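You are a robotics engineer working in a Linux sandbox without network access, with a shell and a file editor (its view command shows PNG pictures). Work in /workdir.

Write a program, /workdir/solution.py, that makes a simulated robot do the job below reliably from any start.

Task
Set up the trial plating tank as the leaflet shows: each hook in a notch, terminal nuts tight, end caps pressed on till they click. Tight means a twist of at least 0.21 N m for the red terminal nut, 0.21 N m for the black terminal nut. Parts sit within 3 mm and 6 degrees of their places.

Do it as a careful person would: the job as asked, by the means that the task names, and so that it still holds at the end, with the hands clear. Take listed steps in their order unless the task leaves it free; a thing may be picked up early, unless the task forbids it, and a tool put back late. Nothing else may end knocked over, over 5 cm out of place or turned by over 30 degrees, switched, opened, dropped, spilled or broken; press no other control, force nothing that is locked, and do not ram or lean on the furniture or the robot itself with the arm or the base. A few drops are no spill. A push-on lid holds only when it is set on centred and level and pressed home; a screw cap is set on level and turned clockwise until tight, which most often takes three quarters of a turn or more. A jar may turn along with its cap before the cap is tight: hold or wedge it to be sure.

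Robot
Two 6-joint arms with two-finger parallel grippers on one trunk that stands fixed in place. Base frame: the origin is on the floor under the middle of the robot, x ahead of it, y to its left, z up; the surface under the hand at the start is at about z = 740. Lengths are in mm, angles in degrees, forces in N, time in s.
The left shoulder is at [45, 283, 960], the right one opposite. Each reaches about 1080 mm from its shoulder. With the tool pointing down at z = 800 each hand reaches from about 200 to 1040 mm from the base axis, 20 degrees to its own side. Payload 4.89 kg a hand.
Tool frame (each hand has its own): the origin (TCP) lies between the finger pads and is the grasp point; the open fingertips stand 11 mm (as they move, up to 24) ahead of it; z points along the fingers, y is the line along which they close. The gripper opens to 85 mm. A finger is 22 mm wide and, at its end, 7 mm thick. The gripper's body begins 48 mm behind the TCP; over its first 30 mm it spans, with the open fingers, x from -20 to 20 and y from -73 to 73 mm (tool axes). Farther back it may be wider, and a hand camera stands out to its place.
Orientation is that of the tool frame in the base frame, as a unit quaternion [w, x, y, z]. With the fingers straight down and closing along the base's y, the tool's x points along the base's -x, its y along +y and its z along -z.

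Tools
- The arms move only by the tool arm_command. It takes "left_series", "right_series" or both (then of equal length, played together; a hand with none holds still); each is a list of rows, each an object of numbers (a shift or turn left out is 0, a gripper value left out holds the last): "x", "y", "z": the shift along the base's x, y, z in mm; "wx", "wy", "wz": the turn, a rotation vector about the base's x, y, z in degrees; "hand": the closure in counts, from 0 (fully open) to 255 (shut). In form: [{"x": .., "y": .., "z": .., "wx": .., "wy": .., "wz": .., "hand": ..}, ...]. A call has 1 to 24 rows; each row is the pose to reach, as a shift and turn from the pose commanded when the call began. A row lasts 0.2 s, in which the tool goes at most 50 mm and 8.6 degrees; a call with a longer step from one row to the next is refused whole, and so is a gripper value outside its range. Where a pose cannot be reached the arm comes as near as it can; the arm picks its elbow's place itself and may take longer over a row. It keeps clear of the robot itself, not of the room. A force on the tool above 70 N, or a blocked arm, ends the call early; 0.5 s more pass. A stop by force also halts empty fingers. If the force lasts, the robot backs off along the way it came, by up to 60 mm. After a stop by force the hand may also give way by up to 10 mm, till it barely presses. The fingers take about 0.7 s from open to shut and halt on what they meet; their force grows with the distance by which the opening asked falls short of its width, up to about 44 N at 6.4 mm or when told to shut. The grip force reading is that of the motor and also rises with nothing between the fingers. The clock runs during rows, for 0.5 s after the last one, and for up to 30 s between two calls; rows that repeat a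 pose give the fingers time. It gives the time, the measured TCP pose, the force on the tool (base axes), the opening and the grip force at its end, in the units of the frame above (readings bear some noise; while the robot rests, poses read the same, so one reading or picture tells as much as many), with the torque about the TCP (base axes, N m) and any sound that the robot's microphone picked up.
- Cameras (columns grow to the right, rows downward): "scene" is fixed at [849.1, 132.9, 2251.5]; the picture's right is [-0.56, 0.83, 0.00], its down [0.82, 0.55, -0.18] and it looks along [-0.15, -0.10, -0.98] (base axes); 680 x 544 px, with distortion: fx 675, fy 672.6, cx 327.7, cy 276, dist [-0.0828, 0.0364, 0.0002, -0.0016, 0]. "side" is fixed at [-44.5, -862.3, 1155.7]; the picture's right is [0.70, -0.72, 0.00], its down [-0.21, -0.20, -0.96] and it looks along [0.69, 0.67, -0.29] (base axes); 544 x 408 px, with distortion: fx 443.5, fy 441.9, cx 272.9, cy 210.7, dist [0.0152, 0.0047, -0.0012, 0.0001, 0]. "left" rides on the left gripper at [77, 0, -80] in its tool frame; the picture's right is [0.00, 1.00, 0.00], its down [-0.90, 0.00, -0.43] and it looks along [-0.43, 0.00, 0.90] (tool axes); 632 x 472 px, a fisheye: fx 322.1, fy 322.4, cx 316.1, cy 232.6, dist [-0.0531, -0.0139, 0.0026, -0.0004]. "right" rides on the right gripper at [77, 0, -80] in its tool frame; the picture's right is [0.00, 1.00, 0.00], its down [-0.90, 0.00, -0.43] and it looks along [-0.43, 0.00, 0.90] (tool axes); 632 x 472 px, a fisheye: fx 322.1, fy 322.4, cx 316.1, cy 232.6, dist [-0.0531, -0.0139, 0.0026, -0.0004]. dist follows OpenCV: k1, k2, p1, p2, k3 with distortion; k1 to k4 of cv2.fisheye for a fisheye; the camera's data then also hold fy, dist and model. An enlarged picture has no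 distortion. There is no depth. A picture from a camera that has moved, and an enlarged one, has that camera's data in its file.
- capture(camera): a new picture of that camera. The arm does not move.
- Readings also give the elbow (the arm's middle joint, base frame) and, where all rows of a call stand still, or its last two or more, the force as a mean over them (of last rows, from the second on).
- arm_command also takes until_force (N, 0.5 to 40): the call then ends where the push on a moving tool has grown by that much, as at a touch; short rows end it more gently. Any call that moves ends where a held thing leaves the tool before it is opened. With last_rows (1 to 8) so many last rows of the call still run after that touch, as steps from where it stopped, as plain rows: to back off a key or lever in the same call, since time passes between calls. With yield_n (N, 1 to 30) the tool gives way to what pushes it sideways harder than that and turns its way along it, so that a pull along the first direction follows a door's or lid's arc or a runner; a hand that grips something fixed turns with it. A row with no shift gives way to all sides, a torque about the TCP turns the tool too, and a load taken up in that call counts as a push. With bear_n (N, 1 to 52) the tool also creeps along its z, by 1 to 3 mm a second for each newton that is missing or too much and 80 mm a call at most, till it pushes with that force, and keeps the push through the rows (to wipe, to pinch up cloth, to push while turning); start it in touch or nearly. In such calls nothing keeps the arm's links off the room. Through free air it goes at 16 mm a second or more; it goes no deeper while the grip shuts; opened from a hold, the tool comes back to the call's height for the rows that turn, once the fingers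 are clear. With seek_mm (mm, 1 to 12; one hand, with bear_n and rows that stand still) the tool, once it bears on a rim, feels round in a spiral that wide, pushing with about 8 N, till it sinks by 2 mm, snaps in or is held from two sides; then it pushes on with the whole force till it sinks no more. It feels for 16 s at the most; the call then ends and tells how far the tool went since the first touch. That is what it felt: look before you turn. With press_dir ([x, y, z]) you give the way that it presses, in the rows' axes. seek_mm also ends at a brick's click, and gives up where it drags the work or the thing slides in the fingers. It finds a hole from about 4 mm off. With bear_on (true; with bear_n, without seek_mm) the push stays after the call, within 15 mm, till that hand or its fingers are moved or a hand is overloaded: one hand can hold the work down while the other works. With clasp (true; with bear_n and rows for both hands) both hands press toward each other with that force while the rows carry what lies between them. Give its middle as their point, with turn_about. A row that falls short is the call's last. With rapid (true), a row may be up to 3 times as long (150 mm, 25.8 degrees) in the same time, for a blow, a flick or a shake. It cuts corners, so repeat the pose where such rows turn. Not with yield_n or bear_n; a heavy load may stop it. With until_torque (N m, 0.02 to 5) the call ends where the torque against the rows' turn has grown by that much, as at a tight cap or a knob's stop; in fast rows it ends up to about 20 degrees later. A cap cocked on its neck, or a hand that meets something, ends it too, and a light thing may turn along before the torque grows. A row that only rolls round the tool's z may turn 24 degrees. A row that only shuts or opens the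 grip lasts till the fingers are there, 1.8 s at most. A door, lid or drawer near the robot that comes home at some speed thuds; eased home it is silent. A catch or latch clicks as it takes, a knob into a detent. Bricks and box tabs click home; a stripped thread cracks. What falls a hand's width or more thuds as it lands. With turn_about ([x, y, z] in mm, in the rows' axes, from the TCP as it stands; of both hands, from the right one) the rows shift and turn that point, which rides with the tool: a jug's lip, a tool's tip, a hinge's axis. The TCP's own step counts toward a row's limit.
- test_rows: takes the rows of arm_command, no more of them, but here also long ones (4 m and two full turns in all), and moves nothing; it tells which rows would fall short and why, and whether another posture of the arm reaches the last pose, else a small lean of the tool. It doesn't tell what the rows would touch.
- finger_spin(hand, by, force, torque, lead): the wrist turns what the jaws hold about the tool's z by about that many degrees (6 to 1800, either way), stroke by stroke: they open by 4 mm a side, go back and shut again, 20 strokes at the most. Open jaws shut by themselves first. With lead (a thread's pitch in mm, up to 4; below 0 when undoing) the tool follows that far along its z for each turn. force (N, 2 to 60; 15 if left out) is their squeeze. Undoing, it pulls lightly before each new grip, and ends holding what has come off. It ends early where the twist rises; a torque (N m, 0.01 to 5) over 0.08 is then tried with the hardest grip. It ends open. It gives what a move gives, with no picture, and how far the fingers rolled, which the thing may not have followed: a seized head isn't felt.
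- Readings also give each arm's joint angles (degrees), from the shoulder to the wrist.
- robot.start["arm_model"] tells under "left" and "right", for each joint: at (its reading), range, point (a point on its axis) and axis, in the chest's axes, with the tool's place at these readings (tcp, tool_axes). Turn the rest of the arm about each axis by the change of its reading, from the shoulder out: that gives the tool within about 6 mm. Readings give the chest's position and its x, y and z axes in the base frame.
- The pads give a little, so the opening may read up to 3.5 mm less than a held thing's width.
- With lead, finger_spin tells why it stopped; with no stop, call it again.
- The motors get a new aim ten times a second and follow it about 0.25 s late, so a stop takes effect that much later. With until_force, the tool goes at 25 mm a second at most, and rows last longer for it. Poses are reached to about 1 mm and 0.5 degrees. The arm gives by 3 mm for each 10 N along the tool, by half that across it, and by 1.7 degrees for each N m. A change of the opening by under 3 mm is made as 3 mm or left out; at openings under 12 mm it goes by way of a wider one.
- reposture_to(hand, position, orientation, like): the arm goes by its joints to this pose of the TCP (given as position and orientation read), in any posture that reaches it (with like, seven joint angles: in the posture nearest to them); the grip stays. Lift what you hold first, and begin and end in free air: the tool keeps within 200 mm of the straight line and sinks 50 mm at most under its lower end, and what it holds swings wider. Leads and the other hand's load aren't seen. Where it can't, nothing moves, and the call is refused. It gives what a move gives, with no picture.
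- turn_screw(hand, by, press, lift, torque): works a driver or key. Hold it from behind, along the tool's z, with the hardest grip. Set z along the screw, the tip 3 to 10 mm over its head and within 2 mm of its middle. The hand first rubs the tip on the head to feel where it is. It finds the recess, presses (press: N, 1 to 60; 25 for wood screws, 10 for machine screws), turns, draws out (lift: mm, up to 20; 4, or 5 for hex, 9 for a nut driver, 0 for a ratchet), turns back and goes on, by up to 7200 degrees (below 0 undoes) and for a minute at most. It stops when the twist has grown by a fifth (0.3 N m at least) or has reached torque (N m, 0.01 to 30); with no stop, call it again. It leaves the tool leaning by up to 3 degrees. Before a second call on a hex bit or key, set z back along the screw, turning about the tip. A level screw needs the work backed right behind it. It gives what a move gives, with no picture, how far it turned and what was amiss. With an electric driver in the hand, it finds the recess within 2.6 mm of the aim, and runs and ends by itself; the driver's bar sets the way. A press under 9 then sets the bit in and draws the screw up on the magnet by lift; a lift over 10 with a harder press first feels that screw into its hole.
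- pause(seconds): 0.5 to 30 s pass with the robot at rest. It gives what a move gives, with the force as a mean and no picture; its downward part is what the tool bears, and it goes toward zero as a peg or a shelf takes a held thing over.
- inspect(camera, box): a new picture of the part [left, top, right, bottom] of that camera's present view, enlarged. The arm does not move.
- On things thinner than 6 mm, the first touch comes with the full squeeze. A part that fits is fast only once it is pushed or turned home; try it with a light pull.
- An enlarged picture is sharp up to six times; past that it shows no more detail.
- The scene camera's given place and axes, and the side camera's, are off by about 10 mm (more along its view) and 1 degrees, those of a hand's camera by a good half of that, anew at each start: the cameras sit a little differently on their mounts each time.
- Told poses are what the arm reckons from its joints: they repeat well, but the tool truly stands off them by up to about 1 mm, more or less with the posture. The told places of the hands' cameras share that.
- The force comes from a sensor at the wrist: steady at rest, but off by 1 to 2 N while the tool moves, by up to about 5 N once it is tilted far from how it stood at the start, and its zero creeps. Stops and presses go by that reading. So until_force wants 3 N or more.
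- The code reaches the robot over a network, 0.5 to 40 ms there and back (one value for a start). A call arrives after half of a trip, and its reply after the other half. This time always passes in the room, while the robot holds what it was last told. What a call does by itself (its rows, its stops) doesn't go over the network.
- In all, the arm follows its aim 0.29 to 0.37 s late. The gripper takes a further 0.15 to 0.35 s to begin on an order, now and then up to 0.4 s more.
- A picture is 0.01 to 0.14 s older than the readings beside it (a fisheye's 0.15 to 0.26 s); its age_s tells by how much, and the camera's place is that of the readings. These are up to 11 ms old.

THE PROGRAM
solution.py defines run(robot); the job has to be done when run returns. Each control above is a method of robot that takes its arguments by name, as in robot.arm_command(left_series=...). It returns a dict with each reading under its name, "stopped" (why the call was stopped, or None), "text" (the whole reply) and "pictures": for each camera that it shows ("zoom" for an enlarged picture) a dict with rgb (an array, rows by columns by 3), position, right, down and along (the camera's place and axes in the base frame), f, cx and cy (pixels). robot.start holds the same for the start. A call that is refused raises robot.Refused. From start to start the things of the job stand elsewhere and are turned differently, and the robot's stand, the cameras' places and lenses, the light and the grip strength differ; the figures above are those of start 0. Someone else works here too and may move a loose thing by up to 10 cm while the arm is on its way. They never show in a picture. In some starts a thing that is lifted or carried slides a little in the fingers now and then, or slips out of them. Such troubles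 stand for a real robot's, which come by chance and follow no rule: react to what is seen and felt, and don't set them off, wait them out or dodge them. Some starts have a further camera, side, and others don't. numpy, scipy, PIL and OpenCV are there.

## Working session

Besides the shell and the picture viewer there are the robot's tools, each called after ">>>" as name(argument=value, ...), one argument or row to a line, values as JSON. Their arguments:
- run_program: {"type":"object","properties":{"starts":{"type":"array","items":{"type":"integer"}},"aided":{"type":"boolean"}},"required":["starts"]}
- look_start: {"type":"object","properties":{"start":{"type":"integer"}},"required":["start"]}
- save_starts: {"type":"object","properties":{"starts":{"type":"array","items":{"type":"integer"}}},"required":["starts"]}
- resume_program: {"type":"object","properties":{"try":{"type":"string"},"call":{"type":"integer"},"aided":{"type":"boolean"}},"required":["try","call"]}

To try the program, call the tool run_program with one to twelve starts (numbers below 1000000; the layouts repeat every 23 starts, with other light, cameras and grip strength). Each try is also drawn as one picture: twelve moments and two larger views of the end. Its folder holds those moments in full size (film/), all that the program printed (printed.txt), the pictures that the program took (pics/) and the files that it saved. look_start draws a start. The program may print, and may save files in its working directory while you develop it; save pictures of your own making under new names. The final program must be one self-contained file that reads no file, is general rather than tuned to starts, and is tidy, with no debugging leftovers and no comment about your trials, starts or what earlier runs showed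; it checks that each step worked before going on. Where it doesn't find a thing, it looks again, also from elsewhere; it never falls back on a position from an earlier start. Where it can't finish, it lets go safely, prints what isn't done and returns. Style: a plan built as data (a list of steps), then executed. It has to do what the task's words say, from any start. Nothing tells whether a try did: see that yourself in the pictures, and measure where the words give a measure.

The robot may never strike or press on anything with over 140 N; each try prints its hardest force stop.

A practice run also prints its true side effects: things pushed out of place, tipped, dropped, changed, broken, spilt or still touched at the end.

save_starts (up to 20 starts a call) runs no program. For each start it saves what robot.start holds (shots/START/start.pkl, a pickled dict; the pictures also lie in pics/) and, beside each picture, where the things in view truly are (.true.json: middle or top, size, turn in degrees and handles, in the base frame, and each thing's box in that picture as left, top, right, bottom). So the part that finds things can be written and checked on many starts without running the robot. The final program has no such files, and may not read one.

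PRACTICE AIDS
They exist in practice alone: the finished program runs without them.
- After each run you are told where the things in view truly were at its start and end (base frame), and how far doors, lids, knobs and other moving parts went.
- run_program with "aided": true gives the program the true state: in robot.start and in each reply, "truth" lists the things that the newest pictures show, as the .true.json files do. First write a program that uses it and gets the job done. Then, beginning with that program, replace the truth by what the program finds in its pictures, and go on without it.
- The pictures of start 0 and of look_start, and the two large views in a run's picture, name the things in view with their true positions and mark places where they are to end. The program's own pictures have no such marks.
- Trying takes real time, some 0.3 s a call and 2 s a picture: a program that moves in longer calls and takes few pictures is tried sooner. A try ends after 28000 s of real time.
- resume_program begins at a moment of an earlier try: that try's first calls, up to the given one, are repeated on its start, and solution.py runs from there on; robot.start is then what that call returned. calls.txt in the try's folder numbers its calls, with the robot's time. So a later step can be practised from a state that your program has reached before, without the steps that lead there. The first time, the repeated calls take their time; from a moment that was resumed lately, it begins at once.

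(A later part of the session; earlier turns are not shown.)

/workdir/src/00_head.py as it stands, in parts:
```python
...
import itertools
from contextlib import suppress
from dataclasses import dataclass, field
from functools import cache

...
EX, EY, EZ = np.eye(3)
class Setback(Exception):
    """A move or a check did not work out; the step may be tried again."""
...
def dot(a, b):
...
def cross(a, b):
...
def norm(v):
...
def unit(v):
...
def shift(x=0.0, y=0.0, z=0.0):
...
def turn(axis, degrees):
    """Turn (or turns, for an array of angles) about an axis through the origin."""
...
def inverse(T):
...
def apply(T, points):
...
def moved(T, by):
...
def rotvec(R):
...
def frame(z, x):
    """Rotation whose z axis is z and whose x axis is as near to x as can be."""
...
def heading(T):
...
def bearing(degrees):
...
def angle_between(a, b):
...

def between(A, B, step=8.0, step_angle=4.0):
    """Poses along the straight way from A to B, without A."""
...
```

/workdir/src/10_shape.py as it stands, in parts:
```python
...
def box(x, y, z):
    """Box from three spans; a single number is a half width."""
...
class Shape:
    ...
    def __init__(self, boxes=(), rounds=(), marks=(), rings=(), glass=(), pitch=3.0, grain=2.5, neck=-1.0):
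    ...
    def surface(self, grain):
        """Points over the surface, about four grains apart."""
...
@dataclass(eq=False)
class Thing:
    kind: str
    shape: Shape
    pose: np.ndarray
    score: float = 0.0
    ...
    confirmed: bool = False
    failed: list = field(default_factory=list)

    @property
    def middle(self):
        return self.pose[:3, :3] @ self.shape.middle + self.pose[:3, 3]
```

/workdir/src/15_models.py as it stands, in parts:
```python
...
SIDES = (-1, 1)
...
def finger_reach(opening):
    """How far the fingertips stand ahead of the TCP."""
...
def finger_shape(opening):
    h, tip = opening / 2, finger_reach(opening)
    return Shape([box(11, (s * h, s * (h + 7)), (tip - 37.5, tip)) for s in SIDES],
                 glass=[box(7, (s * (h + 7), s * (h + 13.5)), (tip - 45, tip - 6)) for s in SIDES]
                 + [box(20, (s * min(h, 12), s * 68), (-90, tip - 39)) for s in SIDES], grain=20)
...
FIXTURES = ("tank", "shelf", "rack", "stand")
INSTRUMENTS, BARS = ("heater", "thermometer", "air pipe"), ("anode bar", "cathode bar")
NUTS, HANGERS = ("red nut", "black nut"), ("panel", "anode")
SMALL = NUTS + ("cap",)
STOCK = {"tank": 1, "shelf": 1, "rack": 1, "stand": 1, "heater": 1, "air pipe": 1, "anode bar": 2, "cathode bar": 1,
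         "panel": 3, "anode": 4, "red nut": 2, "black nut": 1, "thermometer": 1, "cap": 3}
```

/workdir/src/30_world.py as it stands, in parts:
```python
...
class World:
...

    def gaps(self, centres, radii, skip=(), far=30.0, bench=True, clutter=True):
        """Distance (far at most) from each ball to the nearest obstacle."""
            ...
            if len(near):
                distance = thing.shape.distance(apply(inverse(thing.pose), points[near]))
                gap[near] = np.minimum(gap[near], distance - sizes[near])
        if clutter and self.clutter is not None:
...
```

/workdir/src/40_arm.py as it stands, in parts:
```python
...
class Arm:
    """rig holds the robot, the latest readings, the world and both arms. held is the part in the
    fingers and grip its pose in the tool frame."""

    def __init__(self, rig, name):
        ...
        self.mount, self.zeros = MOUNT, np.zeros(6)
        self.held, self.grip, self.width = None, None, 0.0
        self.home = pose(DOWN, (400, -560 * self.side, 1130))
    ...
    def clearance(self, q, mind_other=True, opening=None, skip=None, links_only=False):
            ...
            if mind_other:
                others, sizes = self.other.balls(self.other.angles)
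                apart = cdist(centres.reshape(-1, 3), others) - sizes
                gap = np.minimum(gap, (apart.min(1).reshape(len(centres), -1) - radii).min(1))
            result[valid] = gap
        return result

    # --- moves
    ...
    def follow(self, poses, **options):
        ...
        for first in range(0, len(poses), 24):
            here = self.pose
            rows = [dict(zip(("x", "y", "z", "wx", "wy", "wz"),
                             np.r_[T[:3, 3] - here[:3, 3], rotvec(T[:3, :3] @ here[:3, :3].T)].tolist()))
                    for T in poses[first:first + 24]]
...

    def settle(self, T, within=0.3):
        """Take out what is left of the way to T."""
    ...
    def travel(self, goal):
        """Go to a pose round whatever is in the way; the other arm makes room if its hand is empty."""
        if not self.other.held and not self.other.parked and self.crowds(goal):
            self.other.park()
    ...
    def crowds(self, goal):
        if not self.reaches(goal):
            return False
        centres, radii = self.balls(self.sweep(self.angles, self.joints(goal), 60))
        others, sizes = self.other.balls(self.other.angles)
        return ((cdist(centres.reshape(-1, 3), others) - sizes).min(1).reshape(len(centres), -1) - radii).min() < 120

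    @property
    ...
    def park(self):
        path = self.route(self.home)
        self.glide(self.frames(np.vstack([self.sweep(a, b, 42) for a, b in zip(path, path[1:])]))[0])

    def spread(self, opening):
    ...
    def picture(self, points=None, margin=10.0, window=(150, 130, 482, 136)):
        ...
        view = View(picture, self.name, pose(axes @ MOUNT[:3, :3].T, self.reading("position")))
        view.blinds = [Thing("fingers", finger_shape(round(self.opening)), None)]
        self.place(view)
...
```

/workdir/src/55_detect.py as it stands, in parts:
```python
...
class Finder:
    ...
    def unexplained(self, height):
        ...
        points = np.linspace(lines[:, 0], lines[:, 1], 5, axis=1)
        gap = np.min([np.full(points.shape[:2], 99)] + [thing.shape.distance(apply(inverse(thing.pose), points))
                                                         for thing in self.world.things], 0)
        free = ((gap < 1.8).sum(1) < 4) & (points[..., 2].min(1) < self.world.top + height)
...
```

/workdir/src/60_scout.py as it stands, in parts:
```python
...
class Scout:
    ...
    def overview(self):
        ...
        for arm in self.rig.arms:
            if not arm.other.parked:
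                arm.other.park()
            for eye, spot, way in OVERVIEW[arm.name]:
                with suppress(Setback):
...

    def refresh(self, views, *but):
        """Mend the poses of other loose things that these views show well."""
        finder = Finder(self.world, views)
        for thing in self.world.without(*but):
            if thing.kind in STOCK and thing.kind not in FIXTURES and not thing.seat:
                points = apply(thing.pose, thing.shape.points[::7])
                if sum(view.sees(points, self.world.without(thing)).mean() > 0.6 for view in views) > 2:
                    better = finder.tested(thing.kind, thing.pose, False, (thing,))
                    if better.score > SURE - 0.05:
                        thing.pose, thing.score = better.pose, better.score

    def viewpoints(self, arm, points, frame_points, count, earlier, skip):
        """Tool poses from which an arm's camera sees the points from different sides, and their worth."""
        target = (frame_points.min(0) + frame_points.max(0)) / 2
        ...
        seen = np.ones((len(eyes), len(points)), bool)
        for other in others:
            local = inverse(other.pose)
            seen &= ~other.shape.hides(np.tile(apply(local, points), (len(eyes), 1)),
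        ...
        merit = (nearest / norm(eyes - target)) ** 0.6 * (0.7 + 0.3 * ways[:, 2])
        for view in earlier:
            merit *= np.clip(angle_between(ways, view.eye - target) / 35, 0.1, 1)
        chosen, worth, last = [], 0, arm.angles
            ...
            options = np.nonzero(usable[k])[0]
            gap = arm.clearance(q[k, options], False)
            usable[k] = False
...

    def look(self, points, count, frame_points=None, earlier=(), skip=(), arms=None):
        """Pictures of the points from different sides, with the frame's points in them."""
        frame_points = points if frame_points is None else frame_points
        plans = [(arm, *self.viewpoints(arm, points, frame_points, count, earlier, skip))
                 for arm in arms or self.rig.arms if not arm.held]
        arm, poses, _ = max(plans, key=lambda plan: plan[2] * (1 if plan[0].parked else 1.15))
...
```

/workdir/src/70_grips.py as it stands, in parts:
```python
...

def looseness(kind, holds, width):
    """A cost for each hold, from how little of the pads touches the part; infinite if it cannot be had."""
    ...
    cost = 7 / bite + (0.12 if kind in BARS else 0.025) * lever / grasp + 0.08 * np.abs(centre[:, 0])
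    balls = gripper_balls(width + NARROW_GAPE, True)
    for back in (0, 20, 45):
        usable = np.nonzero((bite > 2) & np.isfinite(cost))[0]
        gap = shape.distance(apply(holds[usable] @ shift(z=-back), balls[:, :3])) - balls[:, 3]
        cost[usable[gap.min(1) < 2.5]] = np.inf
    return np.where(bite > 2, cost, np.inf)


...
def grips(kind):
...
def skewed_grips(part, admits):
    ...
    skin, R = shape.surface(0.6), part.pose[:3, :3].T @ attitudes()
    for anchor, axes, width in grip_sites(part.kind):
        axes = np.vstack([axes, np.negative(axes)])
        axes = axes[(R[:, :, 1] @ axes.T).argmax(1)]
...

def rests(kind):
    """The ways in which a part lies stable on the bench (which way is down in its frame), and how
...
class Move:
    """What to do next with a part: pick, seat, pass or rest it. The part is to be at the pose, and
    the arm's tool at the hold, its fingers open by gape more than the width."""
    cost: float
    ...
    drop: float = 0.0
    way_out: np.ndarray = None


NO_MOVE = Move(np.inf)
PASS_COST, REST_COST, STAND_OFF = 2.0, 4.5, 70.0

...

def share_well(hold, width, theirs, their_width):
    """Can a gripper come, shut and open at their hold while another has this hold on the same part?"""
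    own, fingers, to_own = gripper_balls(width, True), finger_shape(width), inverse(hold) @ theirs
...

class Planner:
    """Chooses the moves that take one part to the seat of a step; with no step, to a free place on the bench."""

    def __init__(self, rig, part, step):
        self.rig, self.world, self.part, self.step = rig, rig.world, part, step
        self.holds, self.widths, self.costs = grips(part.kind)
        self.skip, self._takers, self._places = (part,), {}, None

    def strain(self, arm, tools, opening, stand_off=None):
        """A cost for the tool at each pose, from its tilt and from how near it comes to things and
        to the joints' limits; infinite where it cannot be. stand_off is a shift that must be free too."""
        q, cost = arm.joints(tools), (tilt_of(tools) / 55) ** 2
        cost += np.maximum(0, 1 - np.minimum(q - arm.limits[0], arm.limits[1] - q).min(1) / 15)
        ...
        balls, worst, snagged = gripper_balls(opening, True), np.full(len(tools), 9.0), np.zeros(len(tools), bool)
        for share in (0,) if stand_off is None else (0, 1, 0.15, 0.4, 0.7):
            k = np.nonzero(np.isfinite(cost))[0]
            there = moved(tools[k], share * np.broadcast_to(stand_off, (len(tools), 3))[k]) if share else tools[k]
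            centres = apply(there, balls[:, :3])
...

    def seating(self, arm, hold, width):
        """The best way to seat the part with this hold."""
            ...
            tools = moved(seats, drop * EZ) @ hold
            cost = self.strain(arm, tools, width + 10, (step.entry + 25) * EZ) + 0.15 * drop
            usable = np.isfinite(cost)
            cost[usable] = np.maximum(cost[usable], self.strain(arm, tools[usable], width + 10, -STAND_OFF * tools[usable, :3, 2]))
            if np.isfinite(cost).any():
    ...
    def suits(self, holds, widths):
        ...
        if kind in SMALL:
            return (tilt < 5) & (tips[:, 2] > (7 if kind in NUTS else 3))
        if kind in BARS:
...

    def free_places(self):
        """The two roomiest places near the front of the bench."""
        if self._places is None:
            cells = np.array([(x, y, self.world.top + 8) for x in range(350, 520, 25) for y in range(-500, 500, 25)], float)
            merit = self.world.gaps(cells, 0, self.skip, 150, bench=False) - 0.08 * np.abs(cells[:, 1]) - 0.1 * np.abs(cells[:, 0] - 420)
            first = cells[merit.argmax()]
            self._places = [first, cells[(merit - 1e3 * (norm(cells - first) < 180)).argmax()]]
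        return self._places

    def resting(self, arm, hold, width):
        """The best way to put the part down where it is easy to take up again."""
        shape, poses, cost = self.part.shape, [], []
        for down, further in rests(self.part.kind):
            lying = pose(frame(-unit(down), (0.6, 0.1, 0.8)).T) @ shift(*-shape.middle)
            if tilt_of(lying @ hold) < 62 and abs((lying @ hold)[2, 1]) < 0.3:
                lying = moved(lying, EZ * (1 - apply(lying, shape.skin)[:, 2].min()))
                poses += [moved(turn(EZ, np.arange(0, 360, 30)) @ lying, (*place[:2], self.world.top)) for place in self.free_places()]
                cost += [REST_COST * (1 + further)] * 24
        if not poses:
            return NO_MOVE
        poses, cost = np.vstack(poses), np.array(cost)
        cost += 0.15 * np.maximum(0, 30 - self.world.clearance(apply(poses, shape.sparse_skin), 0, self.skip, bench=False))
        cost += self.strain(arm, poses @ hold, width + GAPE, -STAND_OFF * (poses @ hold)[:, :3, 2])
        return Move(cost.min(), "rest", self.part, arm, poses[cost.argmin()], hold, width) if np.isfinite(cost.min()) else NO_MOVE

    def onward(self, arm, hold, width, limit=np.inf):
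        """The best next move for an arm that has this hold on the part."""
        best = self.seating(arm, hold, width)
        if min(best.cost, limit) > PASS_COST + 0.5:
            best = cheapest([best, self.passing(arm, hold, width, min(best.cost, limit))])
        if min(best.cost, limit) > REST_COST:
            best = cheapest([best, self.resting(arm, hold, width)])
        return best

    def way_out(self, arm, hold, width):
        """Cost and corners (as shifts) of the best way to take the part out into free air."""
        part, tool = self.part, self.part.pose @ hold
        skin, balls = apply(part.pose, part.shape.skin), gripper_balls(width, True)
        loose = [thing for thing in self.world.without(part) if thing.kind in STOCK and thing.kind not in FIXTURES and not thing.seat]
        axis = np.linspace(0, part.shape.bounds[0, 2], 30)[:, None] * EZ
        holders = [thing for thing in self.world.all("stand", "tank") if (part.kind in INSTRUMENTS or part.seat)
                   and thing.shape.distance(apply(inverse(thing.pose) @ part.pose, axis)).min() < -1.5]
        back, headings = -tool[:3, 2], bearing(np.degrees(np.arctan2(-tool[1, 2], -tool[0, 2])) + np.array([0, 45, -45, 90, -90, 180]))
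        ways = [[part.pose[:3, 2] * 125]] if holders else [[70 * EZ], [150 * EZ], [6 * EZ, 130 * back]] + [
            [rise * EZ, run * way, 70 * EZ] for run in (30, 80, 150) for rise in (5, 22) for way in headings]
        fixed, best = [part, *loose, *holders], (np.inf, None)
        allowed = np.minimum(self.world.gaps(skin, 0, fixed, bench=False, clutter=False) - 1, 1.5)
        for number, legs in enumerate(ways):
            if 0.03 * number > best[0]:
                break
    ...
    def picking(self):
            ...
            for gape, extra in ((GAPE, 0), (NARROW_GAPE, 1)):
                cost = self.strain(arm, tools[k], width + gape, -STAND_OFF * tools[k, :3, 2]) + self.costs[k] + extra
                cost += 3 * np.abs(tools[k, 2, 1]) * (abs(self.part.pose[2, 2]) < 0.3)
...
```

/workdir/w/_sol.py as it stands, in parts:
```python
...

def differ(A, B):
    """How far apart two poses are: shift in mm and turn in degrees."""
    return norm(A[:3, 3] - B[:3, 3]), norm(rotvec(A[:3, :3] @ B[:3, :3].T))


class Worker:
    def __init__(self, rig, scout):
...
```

```bash
cd /workdir; cp -r src src_ctx4; python3 - <<'E'
def edit(f,*pairs):
    s=open(f).read()
    for a,b in pairs:
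        assert s.count(a)==1,(f,a,s.count(a)); s=s.replace(a,b)
    open(f,'w').write(s)
edit('src/00_head.py',("from contextlib import suppress","from contextlib import contextmanager, suppress"),
('''def between(A, B,''','''def differ(A, B):
    """How far apart two poses are: the shift and the turn."""
    return norm(A[:3, 3] - B[:3, 3]), norm(rotvec(A[:3, :3] @ B[:3, :3].T))


def between(A, B,'''))
edit('src/10_shape.py',('''class Thing:
    kind: str''','''class Thing:
    """score tells how well it was seen, seat is the step that it has done, failed lists the holds
    that did not work, and home is where a fixture stood before it was slid aside."""
    kind: str'''),
('''    failed: list = field(default_factory=list)
''','''    failed: list = field(default_factory=list)
    home: np.ndarray = None
'''),
('''        return self.pose[:3, :3] @ self.shape.middle + self.pose[:3, 3]
''','''        return self.pose[:3, :3] @ self.shape.middle + self.pose[:3, 3]

    @property
    def skin(self):
        return apply(self.pose, self.shape.skin)

    def distance(self, points):
        return self.shape.distance(apply(inverse(self.pose), np.reshape(points, (-1, 3))))
'''))
edit('src/15_models.py',('''for s in SIDES],
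                 glass=[box(7,''','''for s in SIDES], [(0, 0, [(-300, 39), (-90, 39)])],
                 glass=[box(7,'''))
edit('src/30_world.py',('''    def gaps(self''','''    @property
    def loose(self):
        return [thing for thing in self.all(*STOCK) if thing.kind not in FIXTURES and not thing.seat]

    def riders(self, fixture):
        """What goes along when a fixture is slid."""
        seated = [thing for thing in self.things if thing.seat and fixture.kind == "tank"]
        return seated + [part for part in self.loose if fixture.distance(part.skin).min() < 3 and (
            np.abs(apply(inverse(fixture.pose), part.middle)[:2]) < fixture.shape.bounds[1, :2]).all()]

    def carry(self, fixture, T):
        """Give a fixture a new pose, and its riders with it."""
        change = T @ inverse(fixture.pose)
        for thing in [fixture, *self.riders(fixture)]:
            thing.pose = change @ thing.pose

    @contextmanager
    def supposing(self, gone=()):
        """Think some things away for a while; any change of poses meanwhile is undone too."""
        things, poses = self.things, [thing.pose for thing in self.things]
        self.things = self.without(*gone)
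        try:
            yield
        finally:
            self.things = things
            for thing, T in zip(things, poses):
                thing.pose = T

    def gaps(self'''),
('''                distance = thing.shape.distance(apply(inverse(thing.pose), points[near]))
                gap[near] = np.minimum(gap[near], distance - sizes[near])''','''                gap[near] = np.minimum(gap[near], thing.distance(points[near]) - sizes[near])'''))
edit('src/40_arm.py',('''held is the part in the
    fingers and grip its pose in the tool frame."""''','''held is the part in the
    fingers, grip its pose in the tool frame and width its size between the pads; the grip is firm
    if it is known well enough to seat the part. claims are tool poses that the other arm keeps off."""'''),
("self.held, self.grip, self.width = None, None, 0.0","self.held, self.grip, self.width, self.firm, self.claims = None, None, 0.0, False, []"),
('''    @property
    def pose(self):''','''    @property
    def hand(self):
        return Thing("fingers", finger_shape(round(self.opening)), self.pose)

    @property
    def load(self):
        """The held part, at the pose that it has now."""
        return Thing(self.held.kind, self.held.shape, self.pose @ self.grip)

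    @property
    def pose(self):'''),
('''                others, sizes = self.other.balls(self.other.angles)
                apart = cdist(centres.reshape(-1, 3), others) - sizes
                gap = np.minimum(gap, (apart.min(1).reshape(len(centres), -1) - radii).min(1))
            result[valid] = gap
        return result
''','''                gap = np.minimum(gap, self.off_other(centres, radii))
            result[valid] = gap
        return result

    def off_other(self, centres, radii):
        """How far sets of balls stay off the other arm."""
        others, sizes = self.other.balls(self.other.solve(np.array([self.other.pose, *self.other.claims])))
        apart = np.min([(cdist(centres.reshape(-1, 3), one) - sizes).min(1) for one in others], 0)
        return (apart.reshape(len(centres), -1) - radii).min(1)
'''),
('''        here = self.pose
        return norm(T[:3, 3] - here[:3, 3]), norm(rotvec(T[:3, :3] @ here[:3, :3].T))
''','''        return differ(T, self.pose)
'''),
('''        if not self.reaches(goal):
            return False
        centres, radii = self.balls(self.sweep(self.angles, self.joints(goal), 60))
        others, sizes = self.other.balls(self.other.angles)
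        return ((cdist(centres.reshape(-1, 3), others) - sizes).min(1).reshape(len(centres), -1) - radii).min() < 120
''','''        return self.reaches(goal) and self.off_other(*self.balls(self.sweep(self.angles, self.joints(goal), 60))).min() < 120
'''),
('''        path = self.route(self.home)
        self.glide(self.frames(np.vstack([self.sweep(a, b, 42) for a, b in zip(path, path[1:])]))[0])
''','''        if not self.parked:
            path = self.route(self.home)
            self.glide(self.frames(np.vstack([self.sweep(a, b, 42) for a, b in zip(path, path[1:])]))[0])
'''),
("if not self.other.held and not self.other.parked and self.crowds(goal):","if not self.other.held and self.crowds(goal):"),
('''        view.blinds = [Thing("fingers", finger_shape(round(self.opening)), None)]''','''        view.blinds = [self.hand, self.other.hand]'''),
('''    def settle(self, T''','''    def feel(self, poses, force):
        """Go slowly through the poses until the tool meets something. Gives what is left of the way."""
        stopped = self.follow(poses, until_force=force)
        if stopped and "was asked" not in stopped:
            raise Setback(f"the {self.name} arm was {stopped}")
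        return self.miss(poses[-1])[0]

    def creep(self, T, force, step=5.0):
        return self.feel(between(self.pose, T, step, 2), force)

    def settle(self, T'''),
)
edit('src/55_detect.py',('''        gap = np.min([np.full(points.shape[:2], 99)] + [thing.shape.distance(apply(inverse(thing.pose), points))
                                                         for thing in self.world.things], 0)''','''        gap = self.world.gaps(points, 0, far=3, bench=False, clutter=False)'''))
edit('src/60_scout.py',('''            if not arm.other.parked:
                arm.other.park()
''','''            arm.other.park()
'''),
('''    def refresh(self, views, *but):
        """Mend the poses of other loose things that these views show well."""
        finder = Finder(self.world, views)
        for thing in self.world.without(*but):
            if thing.kind in STOCK and thing.kind not in FIXTURES and not thing.seat:
                points = apply(thing.pose, thing.shape.points[::7])
                if sum(view.sees(points, self.world.without(thing)).mean() > 0.6 for view in views) > 2:
                    better = finder.tested(thing.kind, thing.pose, False, (thing,))
                    if better.score > SURE - 0.05:
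                        thing.pose, thing.score = better.pose, better.score

    def viewpoints(self, arm, points, frame_points, count, earlier, skip):
        """Tool poses from which an arm's camera sees the points from different sides, and their worth."""''',
'''    def refresh(self, views, but):
        """Mend the poses of the rack and of other loose things where these views show them well."""
        finder = Finder(self.world, views)
        for thing in self.world.all("rack") + self.world.loose:
            points, share = apply(thing.pose, thing.shape.points[::7]), 0.25 if thing.kind == "rack" else 0.6
            if thing is not but and sum(view.sees(points, self.world.without(thing)).mean() > share for view in views) > 2:
                better = finder.tested(thing.kind, thing.pose, thing.kind == "rack", (thing,))
                if better.score > SURE - 0.05:
                    thing.pose, thing.score = better.pose, better.score

    def relocate(self, fixture):
        """Find a fixture again that may have shifted."""
        points = apply(fixture.pose, fixture.shape.points[::len(fixture.shape.points) // 60])
        finder = Finder(self.world, self.look(points, 5, np.vstack([points, disc(fixture.middle, 170)]), (), (fixture,)))
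        with self.world.supposing([fixture, *self.world.riders(fixture)]):
            found = [finder.tested(fixture.kind, finder.tested(fixture.kind, fixture.pose, True).pose)]
            if found[0].score < LIKELY:
                found = finder.find(fixture.kind, 1, LIKELY)
        if not found:
            raise Setback(f"the {fixture.kind} was not found again")
        T = found[0].pose
        self.world.carry(fixture, T @ turn(EZ, 180) if fixture.kind == "rack" and T[:3, 0] @ fixture.pose[:3, 0] < 0 else T)

    def viewpoints(self, arm, points, frame_points, count, earlier, skip=(), hand=None):
        """Tool poses from which an arm's camera sees the points from sides other than those of the
        earlier eyes, and their worth. The other arm's hand may be in the way, and stay there."""'''),
('''        for other in others:
            local''','''        for other in others + [hand] * bool(hand):
            local'''),
('''        for view in earlier:
            merit *= np.clip(angle_between(ways, view.eye - target) / 35, 0.1, 1)''','''        for eye in earlier:
            merit *= np.clip(np.sin(np.radians(angle_between(ways, eye - target))) / (0.9 if hand else 0.57), 0.1, 1)'''),
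("gap = arm.clearance(q[k, options], False)","gap = arm.clearance(q[k, options], bool(hand)) - 10 * bool(hand)"),
("earlier=(), skip=(), arms=None):","earlier=(), skip=()):"),
('''count, earlier, skip))
                 for arm in arms or self.rig.arms if not arm.held]''','''count, [view.eye for view in earlier], skip))
                 for arm in self.rig.arms if not arm.held]'''),
)
s=open('src/70_grips.py').read()
a=s.index('    def resting(self'); 
s=s[:a]+'''    def resting(self, arm, hold, width):
        """The best way to put the part down where it is easy to take up again; at worst just as it hangs."""
        shape, balls, poses, cost = self.part.shape, gripper_balls(width + GAPE, True), [], []
        for down, further in rests(self.part.kind) + [(hold[:3, 2], 3)]:
            lying = pose(frame(-unit(down), (0.6, 0.1, 0.8)).T) @ shift(*-shape.middle)
            lying = moved(lying, EZ * (1 - apply(lying, shape.skin)[:, 2].min()))
            tool = lying @ hold
            rise, slope = max(0, 0.5 + (balls[:, 3] - apply(tool, balls[:, :3])[:, 2]).max()), abs(tool[2, 1])
            if tilt_of(tool) < 78 and slope < 0.7 and rise < 15:
                poses += [moved(turn(EZ, np.arange(0, 360, 30)) @ lying, (*place[:2], self.world.top + rise))
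                          for place in self.free_places]
                cost += [REST_COST * (1 + further) + slope + rise / (1 if self.part.kind in SMALL else 8)] * 24
        if not poses:
            return NO_MOVE
        poses, cost = np.vstack(poses), np.array(cost)
        cost += 0.15 * np.maximum(0, 30 - self.world.clearance(apply(poses, shape.sparse_skin), 0, self.skip, bench=False))
        cost += self.strain(arm, poses @ hold, width + GAPE, -STAND_OFF * (poses @ hold)[:, :3, 2])
        return Move(cost.min(), "rest", self.part, arm, poses[cost.argmin()], hold, width) if np.isfinite(cost.min()) else NO_MOVE

    def onward(self, arm, hold, width, limit=np.inf):
        """The best next move for an arm that has this hold on the part."""
        best = self.seating(arm, hold, width)
        best = replace(best, cost=best.cost + self.mistrust(hold))
        if min(best.cost, limit) > PASS_COST + 0.5:
            best = cheapest([best, self.passing(arm, hold, width, min(best.cost, limit))])
        if min(best.cost, limit) > REST_COST:
            best = cheapest([best, self.resting(arm, hold, width)])
        return best

    def mistrust(self, holds):
        """A cost for holds like those that have failed."""
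        return sum(1.5 * np.exp(-norm(holds[..., :3, 3] - failed[:3, 3]) / 12) for failed in self.part.failed)

    # --- getting the part out

    @cached_property
    def holders(self):
        """The stand or the tank, if the part is an instrument that sticks in one of their holes."""
        rod = apply(self.part.pose, np.linspace(0, self.part.shape.bounds[0, 2], 30)[:, None] * EZ)
        return [thing for thing in self.world.all("stand", "tank") if self.part.kind in INSTRUMENTS and thing.distance(rod).min() < -1.5]

    @cached_property
    def ways(self):
        """Ways out to try, as tuples of legs, the plainest first."""
        lengthwise = self.part.pose[:3, 2] * np.sign(self.part.pose[2, 2])
        if self.holders:
            return [(tuple(lengthwise * 125),)]
        nearest = min(self.world.all(*FIXTURES), key=lambda fixture: fixture.distance(self.part.middle)[0])
        ways = [[lift * EZ] for lift in (70, 140)] + [[3 * EZ, run * lengthwise, 70 * EZ] for run in (50, 130)]
        ways += [[rise * EZ, run * way, lift * EZ] for run in (12, 40, 90, 160) for rise in (4, 22, 50) for lift in (70, 140)
                 for way in bearing(heading(nearest.pose) + np.arange(0, 360, 30))]
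        return [tuple(map(tuple, legs)) for legs in ways]

    def part_cost(self, legs):
        """What it costs to move the part alone along the legs: it may brush loose parts, and nothing else."""
        if legs not in self._part_costs:
            skin, shifts, loose = self.part.skin, along_legs(legs), self.world.loose
            skip, cost = [self.part, *loose, *self.holders], np.inf
            allowed = self.world.clearance(skin, 0, skip, 2, bench=False, clutter=False) - 1
            if (self.world.clearance(skin + shifts[-1], 0, self.skip, 12) > 10
                    and self.world.clearance(skin + shifts[:, None], 0, skip, 2, bench=False, clutter=False).min() > allowed):
                brushed = self.world.clearance(skin + shifts[:, None], 0, [self.part, *self.world.without(*loose)], 2,
                                               bench=False, clutter=False).min() < -1
                cost = norm(np.array(legs)).sum() / 400 + 0.15 * len(legs) + 2 * brushed
            self._part_costs[legs] = cost
        return self._part_costs[legs]

    def way_out(self, arm, hold, width):
        """Cost and corners (as shifts) of the best way to take the part out into free air."""
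        tool, balls, best = self.part.pose @ hold, gripper_balls(width, True), (np.inf, None)
        skip = [self.part, *self.world.loose]
        turned_skin = apply(self.part.pose @ squared(hold, width), self.part.shape.skin) if self.skewed else None
        backward = [] if self.holders else [((0, 0, 5), tuple(-130 * tool[:3, 2]))]
        for number, legs in enumerate(self.ways[:2] + backward + self.ways[2:]):
            if best[0] < 1 + number / 40:
                break
            cost = self.part_cost(legs)
            if cost >= best[0]:
                continue
            shifts = along_legs(legs)
            tools = moved(tool, shifts[::-2])
            if (arm.reaches(tools).all() and arm.clearance(arm.joints(tools[:1]), False, width, self.skip)[0] > 4
                    and self.world.clearance(apply(tools, balls[:, :3]), balls[:, 3], skip, 3, clutter=False).min() > 0.2
                    and not (self.skewed and self.world.clearance(turned_skin + shifts[shifts[:, 2] > 55, None], 0, skip, 3,
                                                                  bench=False, clutter=False).min(initial=3) < 1)):
                best = cost, np.cumsum(legs, 0)
        return best

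    def approaches(self, numbers):
        """Those of the numbered holds at which the open fingers can get: cost, arm, number and gape."""
        options, tools = [], self.part.pose @ self.holds[numbers]
        for arm, width in itertools.product(self.rig.arms, np.unique(self.widths[numbers])):
            k = np.nonzero(self.widths[numbers] == width)[0]
            for gape, extra in ((GAPE, 0), (NARROW_GAPE, 1)):
                cost = self.strain(arm, tools[k], width + gape, -STAND_OFF * tools[k, :3, 2]) + self.costs[numbers[k]] + extra
                cost += 3 * np.abs(tools[k, 2, 1]) * (abs(self.part.pose[2, 2]) < 0.3) + self.mistrust(self.holds[numbers[k]])
                options += [(c, arm, j, gape) for c, j in zip(cost, numbers[k]) if np.isfinite(c)]
                k = k[~np.isfinite(cost)]
        return sorted(options, key=lambda option: option[0])

    def picking(self):
        """The best way to pick the part up from where it lies."""
        tools, best, tried = self.part.pose @ self.holds, NO_MOVE, []
        numbers = np.nonzero((tilt_of(tools) < 80) & (np.abs(tools[:, 2, 1]) < 0.6))[0]
        numbers = numbers[np.argsort(self.costs[numbers] + self.mistrust(self.holds[numbers]))]
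        for batch in np.array_split(numbers, len(numbers) // 3000 + 1):
            for cost, arm, k, gape in [] if best.action else self.approaches(batch):
                hold, width = self.holds[k], self.widths[k]
                if cost + (0 if self.step else REST_COST) >= best.cost or len(tried) > 100:
                    break
                if not opens_round(self.part.shape, hold[None], width + gape, 1)[0] or any(
                        one is arm and dot(hold[:3, :3], other[:3, :3]).min() > 0.99 and norm(hold[:3, 3] - other[:3, 3]) < 9
                        for one, other in tried):
                    continue
                onward = self.onward(arm, hold, width, best.cost - cost).cost
                tried += [(arm, hold)] * bool(np.isfinite(onward))
                if cost + onward < best.cost:
                    extra, way_out = self.way_out(arm, hold, width)
                    best = cheapest([best, Move(cost + onward + extra, "pick", self.part, arm, self.part.pose, hold, width, gape,
                                                way_out=way_out, skewed=self.skewed)])
        return best


'''
open('src/70_grips.py','w').write(s)
edit('src/00_head.py',("dataclass, field","dataclass, field, replace"),("import cache","import cache, cached_property"))
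edit('src/70_grips.py',('''    balls = gripper_balls(width + NARROW_GAPE, True)
    for back in (0, 20, 45):
        usable = np.nonzero((bite > 2) & np.isfinite(cost))[0]
        gap = shape.distance(apply(holds[usable] @ shift(z=-back), balls[:, :3])) - balls[:, 3]
        cost[usable[gap.min(1) < 2.5]] = np.inf
    return np.where(bite > 2, cost, np.inf)
''','''    usable = bite > 2
    usable[usable] = opens_round(shape, holds[usable], width + NARROW_GAPE, 2.5)
    return np.where(usable, cost, np.inf)
'''),
('''def looseness(''','''def opens_round(shape, holds, opening, margin):
    """At which holds the open fingers get round a shape with that much to spare."""
    balls, free = gripper_balls(opening, True), np.ones(len(holds), bool)
    for back in (0, 10, 22, 45):
        free[free] = (shape.distance(apply(holds[free] @ shift(z=-back), balls[:, :3])) - balls[:, 3]).min(1) >= margin
    return free


def looseness('''),
('''def rests(kind):''','''def squared(hold, width):
    """The turn, in a part's frame, that sets it square to the pads of a skewed hold."""
    closing, pivot = hold[:3, 1], apply(hold, EZ * (finger_reach(width) - 4))
    axis = np.eye(3)[np.abs(closing).argmax()]
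    R = Rotation.align_vectors([closing], [axis * np.sign(axis @ closing)])[0].as_matrix()
    return pose(R, pivot - R @ pivot)


def rests(kind):'''),
('''    for anchor, axes, width in grip_sites(part.kind):
        axes = np.vstack''','''    for anchor, axes, width in grip_sites(part.kind) + [((x, 0, 6), [EZ], 12) for x in (-10, 10) if part.kind in HANGERS]:
        axes = np.vstack'''),
('''pick, seat, pass or rest it. The part is to be at the pose, and
    the arm's tool at the hold, its fingers open by gape more than the width."""''','''pick, seat, pass, rest or slide it. The part is to be at the pose,
    and the arm's tool at the hold, its fingers open by gape more than the width."""'''),
('''    way_out: np.ndarray = None
''','''    way_out: np.ndarray = None
    skewed: bool = False
'''),
('''class Planner:''','''def along_legs(legs):
    """Shifts, about 5 mm apart, along a way."""
    corners = np.cumsum(legs, 0)
    return np.vstack([np.linspace(a, b, int(norm(b - a) / 5) + 2)[1:] for a, b in zip([0 * EZ, *corners], corners)])


class Planner:'''),
('''    def __init__(self, rig, part, step):
        self.rig, self.world, self.part, self.step = rig, rig.world, part, step
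        self.holds, self.widths, self.costs = grips(part.kind)
        self.skip, self._takers, self._places = (part,), {}, None

    def strain(self, arm, tools, opening, stand_off=None):
''','''    def __init__(self, rig, part, step=None, skewed=False):
        self.rig, self.world, self.part, self.step, self.skewed = rig, rig.world, part, step, skewed
        self.skip, self._takers, self._part_costs = (part,), {}, {}
        self.holds, self.widths, self.costs = skewed_grips(part, self.admits) if skewed else grips(part.kind)

    def admits(self, tools, opening):
        """A rough test: which tool poses are within reach and not deep in anything."""
        balls, free = gripper_balls(opening), np.any([arm.reaches(tools) for arm in self.rig.arms], 0)
        free[free] = self.world.clearance(apply(tools[free], balls[:, :3]), balls[:, 3], self.skip, 3, clutter=False) > -12
        return free

    def strain(self, arm, tools, opening, stand_off=None):
'''),
('''    def free_places(self):
        """The two roomiest places near the front of the bench."""
        if self._places is None:
            cells = np.array([(x, y, self.world.top + 8) for x in range(350, 520, 25) for y in range(-500, 500, 25)], float)
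            merit = self.world.gaps(cells, 0, self.skip, 150, bench=False) - 0.08 * np.abs(cells[:, 1]) - 0.1 * np.abs(cells[:, 0] - 420)
            first = cells[merit.argmax()]
            self._places = [first, cells[(merit - 1e3 * (norm(cells - first) < 180)).argmax()]]
        return self._places
''','''    @cached_property
    def free_places(self):
        """The two roomiest places near the front of the bench."""
        cells = np.array([(x, y, self.world.top + 8) for x in range(350, 520, 25) for y in range(-500, 500, 25)], float)
        merit = self.world.gaps(cells, 0, self.skip, 150, bench=False) - np.abs(cells[:, :2] - (420, 0)) @ (0.1, 0.08)
        first = cells[merit.argmax()]
        return first, cells[(merit - 1e3 * (norm(cells - first) < 180)).argmax()]
'''),
('''            return (tilt < 5) & (tips[:, 2] > (7 if kind in NUTS else 3))''','''            return (tilt < 4) & (tips[:, 2] > 6) & (norm(tips[:, :2]) < (1.8 if kind in NUTS else 6))'''),
('''    def seating(self''','''    # --- what to do with the part in hand

    def seating(self'''),
)
# strain as a free function
s=open('src/70_grips.py').read()
a=s.index('    def strain(self'); b=s.index('    # --- what to do with the part in hand')
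body=''.join(l[4:] if l.strip() else l for l in s[a:b].splitlines(True)).replace('def strain(self, arm, tools, opening, stand_off=None)','def strain(arm, tools, opening, stand_off, skip)').replace('self.world','world').replace('self.skip','skip')
body=body.replace('q, cost = arm.joints(tools), (tilt_of(tools) / 55) ** 2','world, q, cost = arm.rig.world, arm.joints(tools), (tilt_of(tools) / 55) ** 2').replace('(0,) if stand_off is None else (0, 1, 0.15, 0.4, 0.7)','(0, 1, 0.15, 0.4, 0.7)').replace(' if share else tools[k]','')
s=s[:a]+s[b:]; s=s.replace('def share_well(',body+'\ndef share_well(')
import re
s=s.replace('self.strain(arm, tools, width + 10, (step.entry + 25) * EZ)','strain(arm, tools, width + 10, (step.entry + HOVER) * EZ, self.skip)')
s=s.replace('self.strain(arm, tools[usable], width + 10, -STAND_OFF * tools[usable, :3, 2])','strain(arm, tools[usable], width + 10, None, self.skip)')
s=s.replace('self.strain(arm, poses @ hold, width + GAPE, -STAND_OFF * (poses @ hold)[:, :3, 2])','strain(arm, poses @ hold, width + GAPE, None, self.skip)')
s=s.replace('self.strain(arm, tools[k], width + gape, -STAND_OFF * tools[k, :3, 2])','strain(arm, tools[k], width + gape, None, self.skip)')
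s=s.replace('stand_off is a shift that must be free too."""','''A shift by stand_off must be free too, or
    else the way back along the tool."""
    stand_off = -STAND_OFF * tools[:, :3, 2] if stand_off is None else stand_off''')
s=s.replace('PASS_COST, REST_COST, STAND_OFF = 2.0, 4.5, 70.0','PASS_COST, REST_COST, STAND_OFF, HOVER = 2.0, 4.5, 70.0, 25.0')
open('src/70_grips.py','w').write(s)
E
cat > src/75_room.py <<'E'
# ---------------------------------------------------------------------------------------------
# Making room for a part that lies too cramped for a plain grip
# ---------------------------------------------------------------------------------------------

HANDLES = {  # where the fingertips go to pinch a fixture from above, the line of closing, the width
    "rack": [((x, y, 103), EY, 14) for x in (0, -45, 45) for y in (-33, 33)] + [((x, 0, 100), EX, 10) for x in (-113, 113)],
    "tank": [((0, -101.4, 106), EY, 5.8), ((0, 81.1, 113), EY, 47.1), ((-126, 0.7, 113), EX, 38), ((126, 0.7, 113), EX, 38)],
}
FAIR, SLIDE_COST = 10.0, 3.0


def sliding(rig, fixture, goal):
    """The best way to slide a fixture to a pose. It had better not sweep anything along."""
    world, way, best = rig.world, goal[:3, 3] - fixture.pose[:3, 3], NO_MOVE
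    riders, poses = world.riders(fixture), between(fixture.pose, goal, 10)
    skin, skip = apply(poses, fixture.shape.surface(4)), [fixture, *riders]
    if world.clearance(skin, 0, [*skip, *world.loose], 5, bench=False, clutter=False).min() < 2 or skin[..., 0].min() < 300:
        return NO_MOVE
    swept = sum(fixture.shape.distance(apply(inverse(poses), part.skin)).min() < min(fixture.distance(part.skin).min(), 1) - 1.5
                for part in world.loose if part not in riders)
    cost = SLIDE_COST + norm(way) / 100 + 3 * swept + 5 * world.snags(skin, 3).any() + (fixture.kind == "tank")
    for (tip, axis, width), flip, arm in itertools.product(HANDLES[fixture.kind], SIDES, rig.arms):
        hold = pose(frame(-EZ, cross(flip * axis, -EZ)), tip + EZ * finger_reach(width))
        effort = (strain(arm, fixture.pose[None] @ hold, width + 10, None, [fixture])[0]
                  + strain(arm, poses @ hold, width + 10, None, [*skip, *world.loose]).max()
                  + 5 * (1 - abs(unit(way) @ fixture.pose[:3, :3] @ axis)) + norm(cross(hold[:3, 3], axis)[2:]) / 100)
        best = cheapest([best, Move(cost + effort, "slide", fixture, arm, goal, hold, width, 10)])
    return best


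def taking_out(rig, part):
    """The best way to pick a part up just to put it down in the open."""
    move = Planner(rig, part).picking()
    return move if move.cost < FAIR else cheapest([move, Planner(rig, part, skewed=True).picking()])


def sliding_clear(rig, part, neighbours):
    """The best way to slide the rack or the tank so that a part can be got at, its neighbours aside."""
    world, best = rig.world, NO_MOVE
    slides = [sliding(rig, fixture, fixture.pose @ shift(*distance * way)) for fixture in world.all(*HANDLES)
              if fixture.distance(part.middle)[0] < 300 for way in bearing(np.arange(0, 360, 90)) for distance in (60, 110, 160)]
    for skewed in (False, True):
        for slide in sorted(slides, key=lambda move: move.cost):
            if slide.cost + REST_COST + 2 * skewed < best.cost:
                with world.supposing(neighbours):
                    world.carry(slide.part, slide.pose)
                    after = Planner(rig, part, skewed=skewed).picking().cost
                best = cheapest([best, replace(slide, cost=slide.cost + after)])
    return best


def making_room(rig, part, waiting=()):
    """The best next move to get a cramped part into the open: take it with a skewed grip, take a
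    neighbour away, or slide a fixture. The waiting parts are those that this one is in the way of."""
    world, best = rig.world, taking_out(rig, part)
    if best.cost < FAIR:
        return best
    gaps = {other: other.distance(part.skin).min() for other in world.loose if other is not part and other not in waiting}
    neighbours = sorted((other for other in gaps if gaps[other] < 90), key=gaps.get)
    if neighbours:
        with world.supposing(neighbours):
            alone = taking_out(rig, part).cost
        if alone < best.cost - 1:
            for other in neighbours:
                move = making_room(rig, other, (*waiting, part))
                if move.action:
                    return move
    slide = sliding_clear(rig, part, neighbours)
    return slide if slide.cost < best.cost + 1 else best


E
cat > w/p4.py <<'E'
from p1 import *
def sim(s):
    rig=world_of(s); W=rig.world; out=[]; t=time.time(); code=''
    for n,step in enumerate(PLAN[:19]):
        for it in range(8):
            parts=[p for p in W.loose if p.kind==step.kind]
            if not parts: code+='?'; break
            m=cheapest(Planner(rig,p,step).picking() for p in parts)
            if m.action:
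                p=m.part; o=Planner(rig,p,step).onward(m.arm,m.hold,m.width); code+=o.action[0]
                if m.cost>9: out.append(f'{n}:c{m.cost:.0f}')
                if o.action=='rest': p.pose=o.pose; continue
                p.pose=W.tank.pose@shift(*step.place); p.seat=step; break
            for p in parts:
                m=making_room(rig,p)
                if m.action: break
            if not m.action:
                code+='X'; out.append(f'{n}:{p.kind}{p.middle.round().astype(int).tolist()}'); p.pose=W.tank.pose@shift(*step.place); p.seat=step; break
            if m.action=='slide':
                code+=m.part.kind[0].upper(); out.append(f'{m.part.kind}{(m.pose-m.part.pose)[:2,3].round().astype(int).tolist()}c{m.cost:.0f}'); m.part.home=m.part.pose if m.part.home is None else m.part.home; W.carry(m.part,m.pose)
            else:
                code+='K' if m.skewed else 'N'; out.append(f'k{m.cost:.0f}'); m.part.pose=Planner(rig,m.part).onward(m.arm,m.hold,m.width).pose
        else: code+='L'
    for f in W.things:
        if f.home is not None: m=sliding(rig,f,f.home); code+='<' if m.action else '!'; W.carry(f,f.home)
    print(s,code,f'{time.time()-t:.0f}s',' '.join(out),flush=True)
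if __name__=='__main__':
    for s in map(int,sys.argv[1:]): sim(s)
E
export OMP_NUM_THREADS=1 OPENBLAS_NUM_THREADS=1; (python3 w/p4.py 0 1 2 3 4 5 6 7 8 9 10 11 > w/o1.txt 2>&1 &) ; sleep 2; timeout 560 python3 w/p4.py 12 13 14 15 16 17 18 19 20 21 22 > w/o2.txt 2>&1; cat w/o1.txt w/o2.txt
```

```text
0 spssssssssssppsppKpRp< 64s k10 rack[-60, -1]c9
1 spssssssrsssrrrrrrrrLsppprppTKp< 86s tank[-60, 3]c13 k8
2 sssssssrpsssrrrrrrrrLppRpsprprs< 79s 7:c14 rack[0, -110]c10 18:c10
3 spsssrsssssrrrrrrrrLrrrrrrrrLpppsprprp 149s 5:c9
4 spssssssrssrrrrrrrrLrrrrrrrrLpppsspKp 148s 8:c10 k8
12 ssssssssssssprppprsKpRrp< 83s k11 rack[-60, -2]c9
13 spssssssrssrrrrrrrrLrrrrrrrrLprpRrpssrprp< 91s 10:c12 rack[-3, -60]c11
14 spssspsssssrrrrrrrrLprpKpspprp 81s k8
15 spsspsssssrrrrrrrrLrrrrrrrrLsrpRKpsspp< 165s rack[0, -60]c13 k10
16 spsspssrssssrrrrrrrrLsppppRKpKp< 82s rack[0, -60]c11 k7 k8
```

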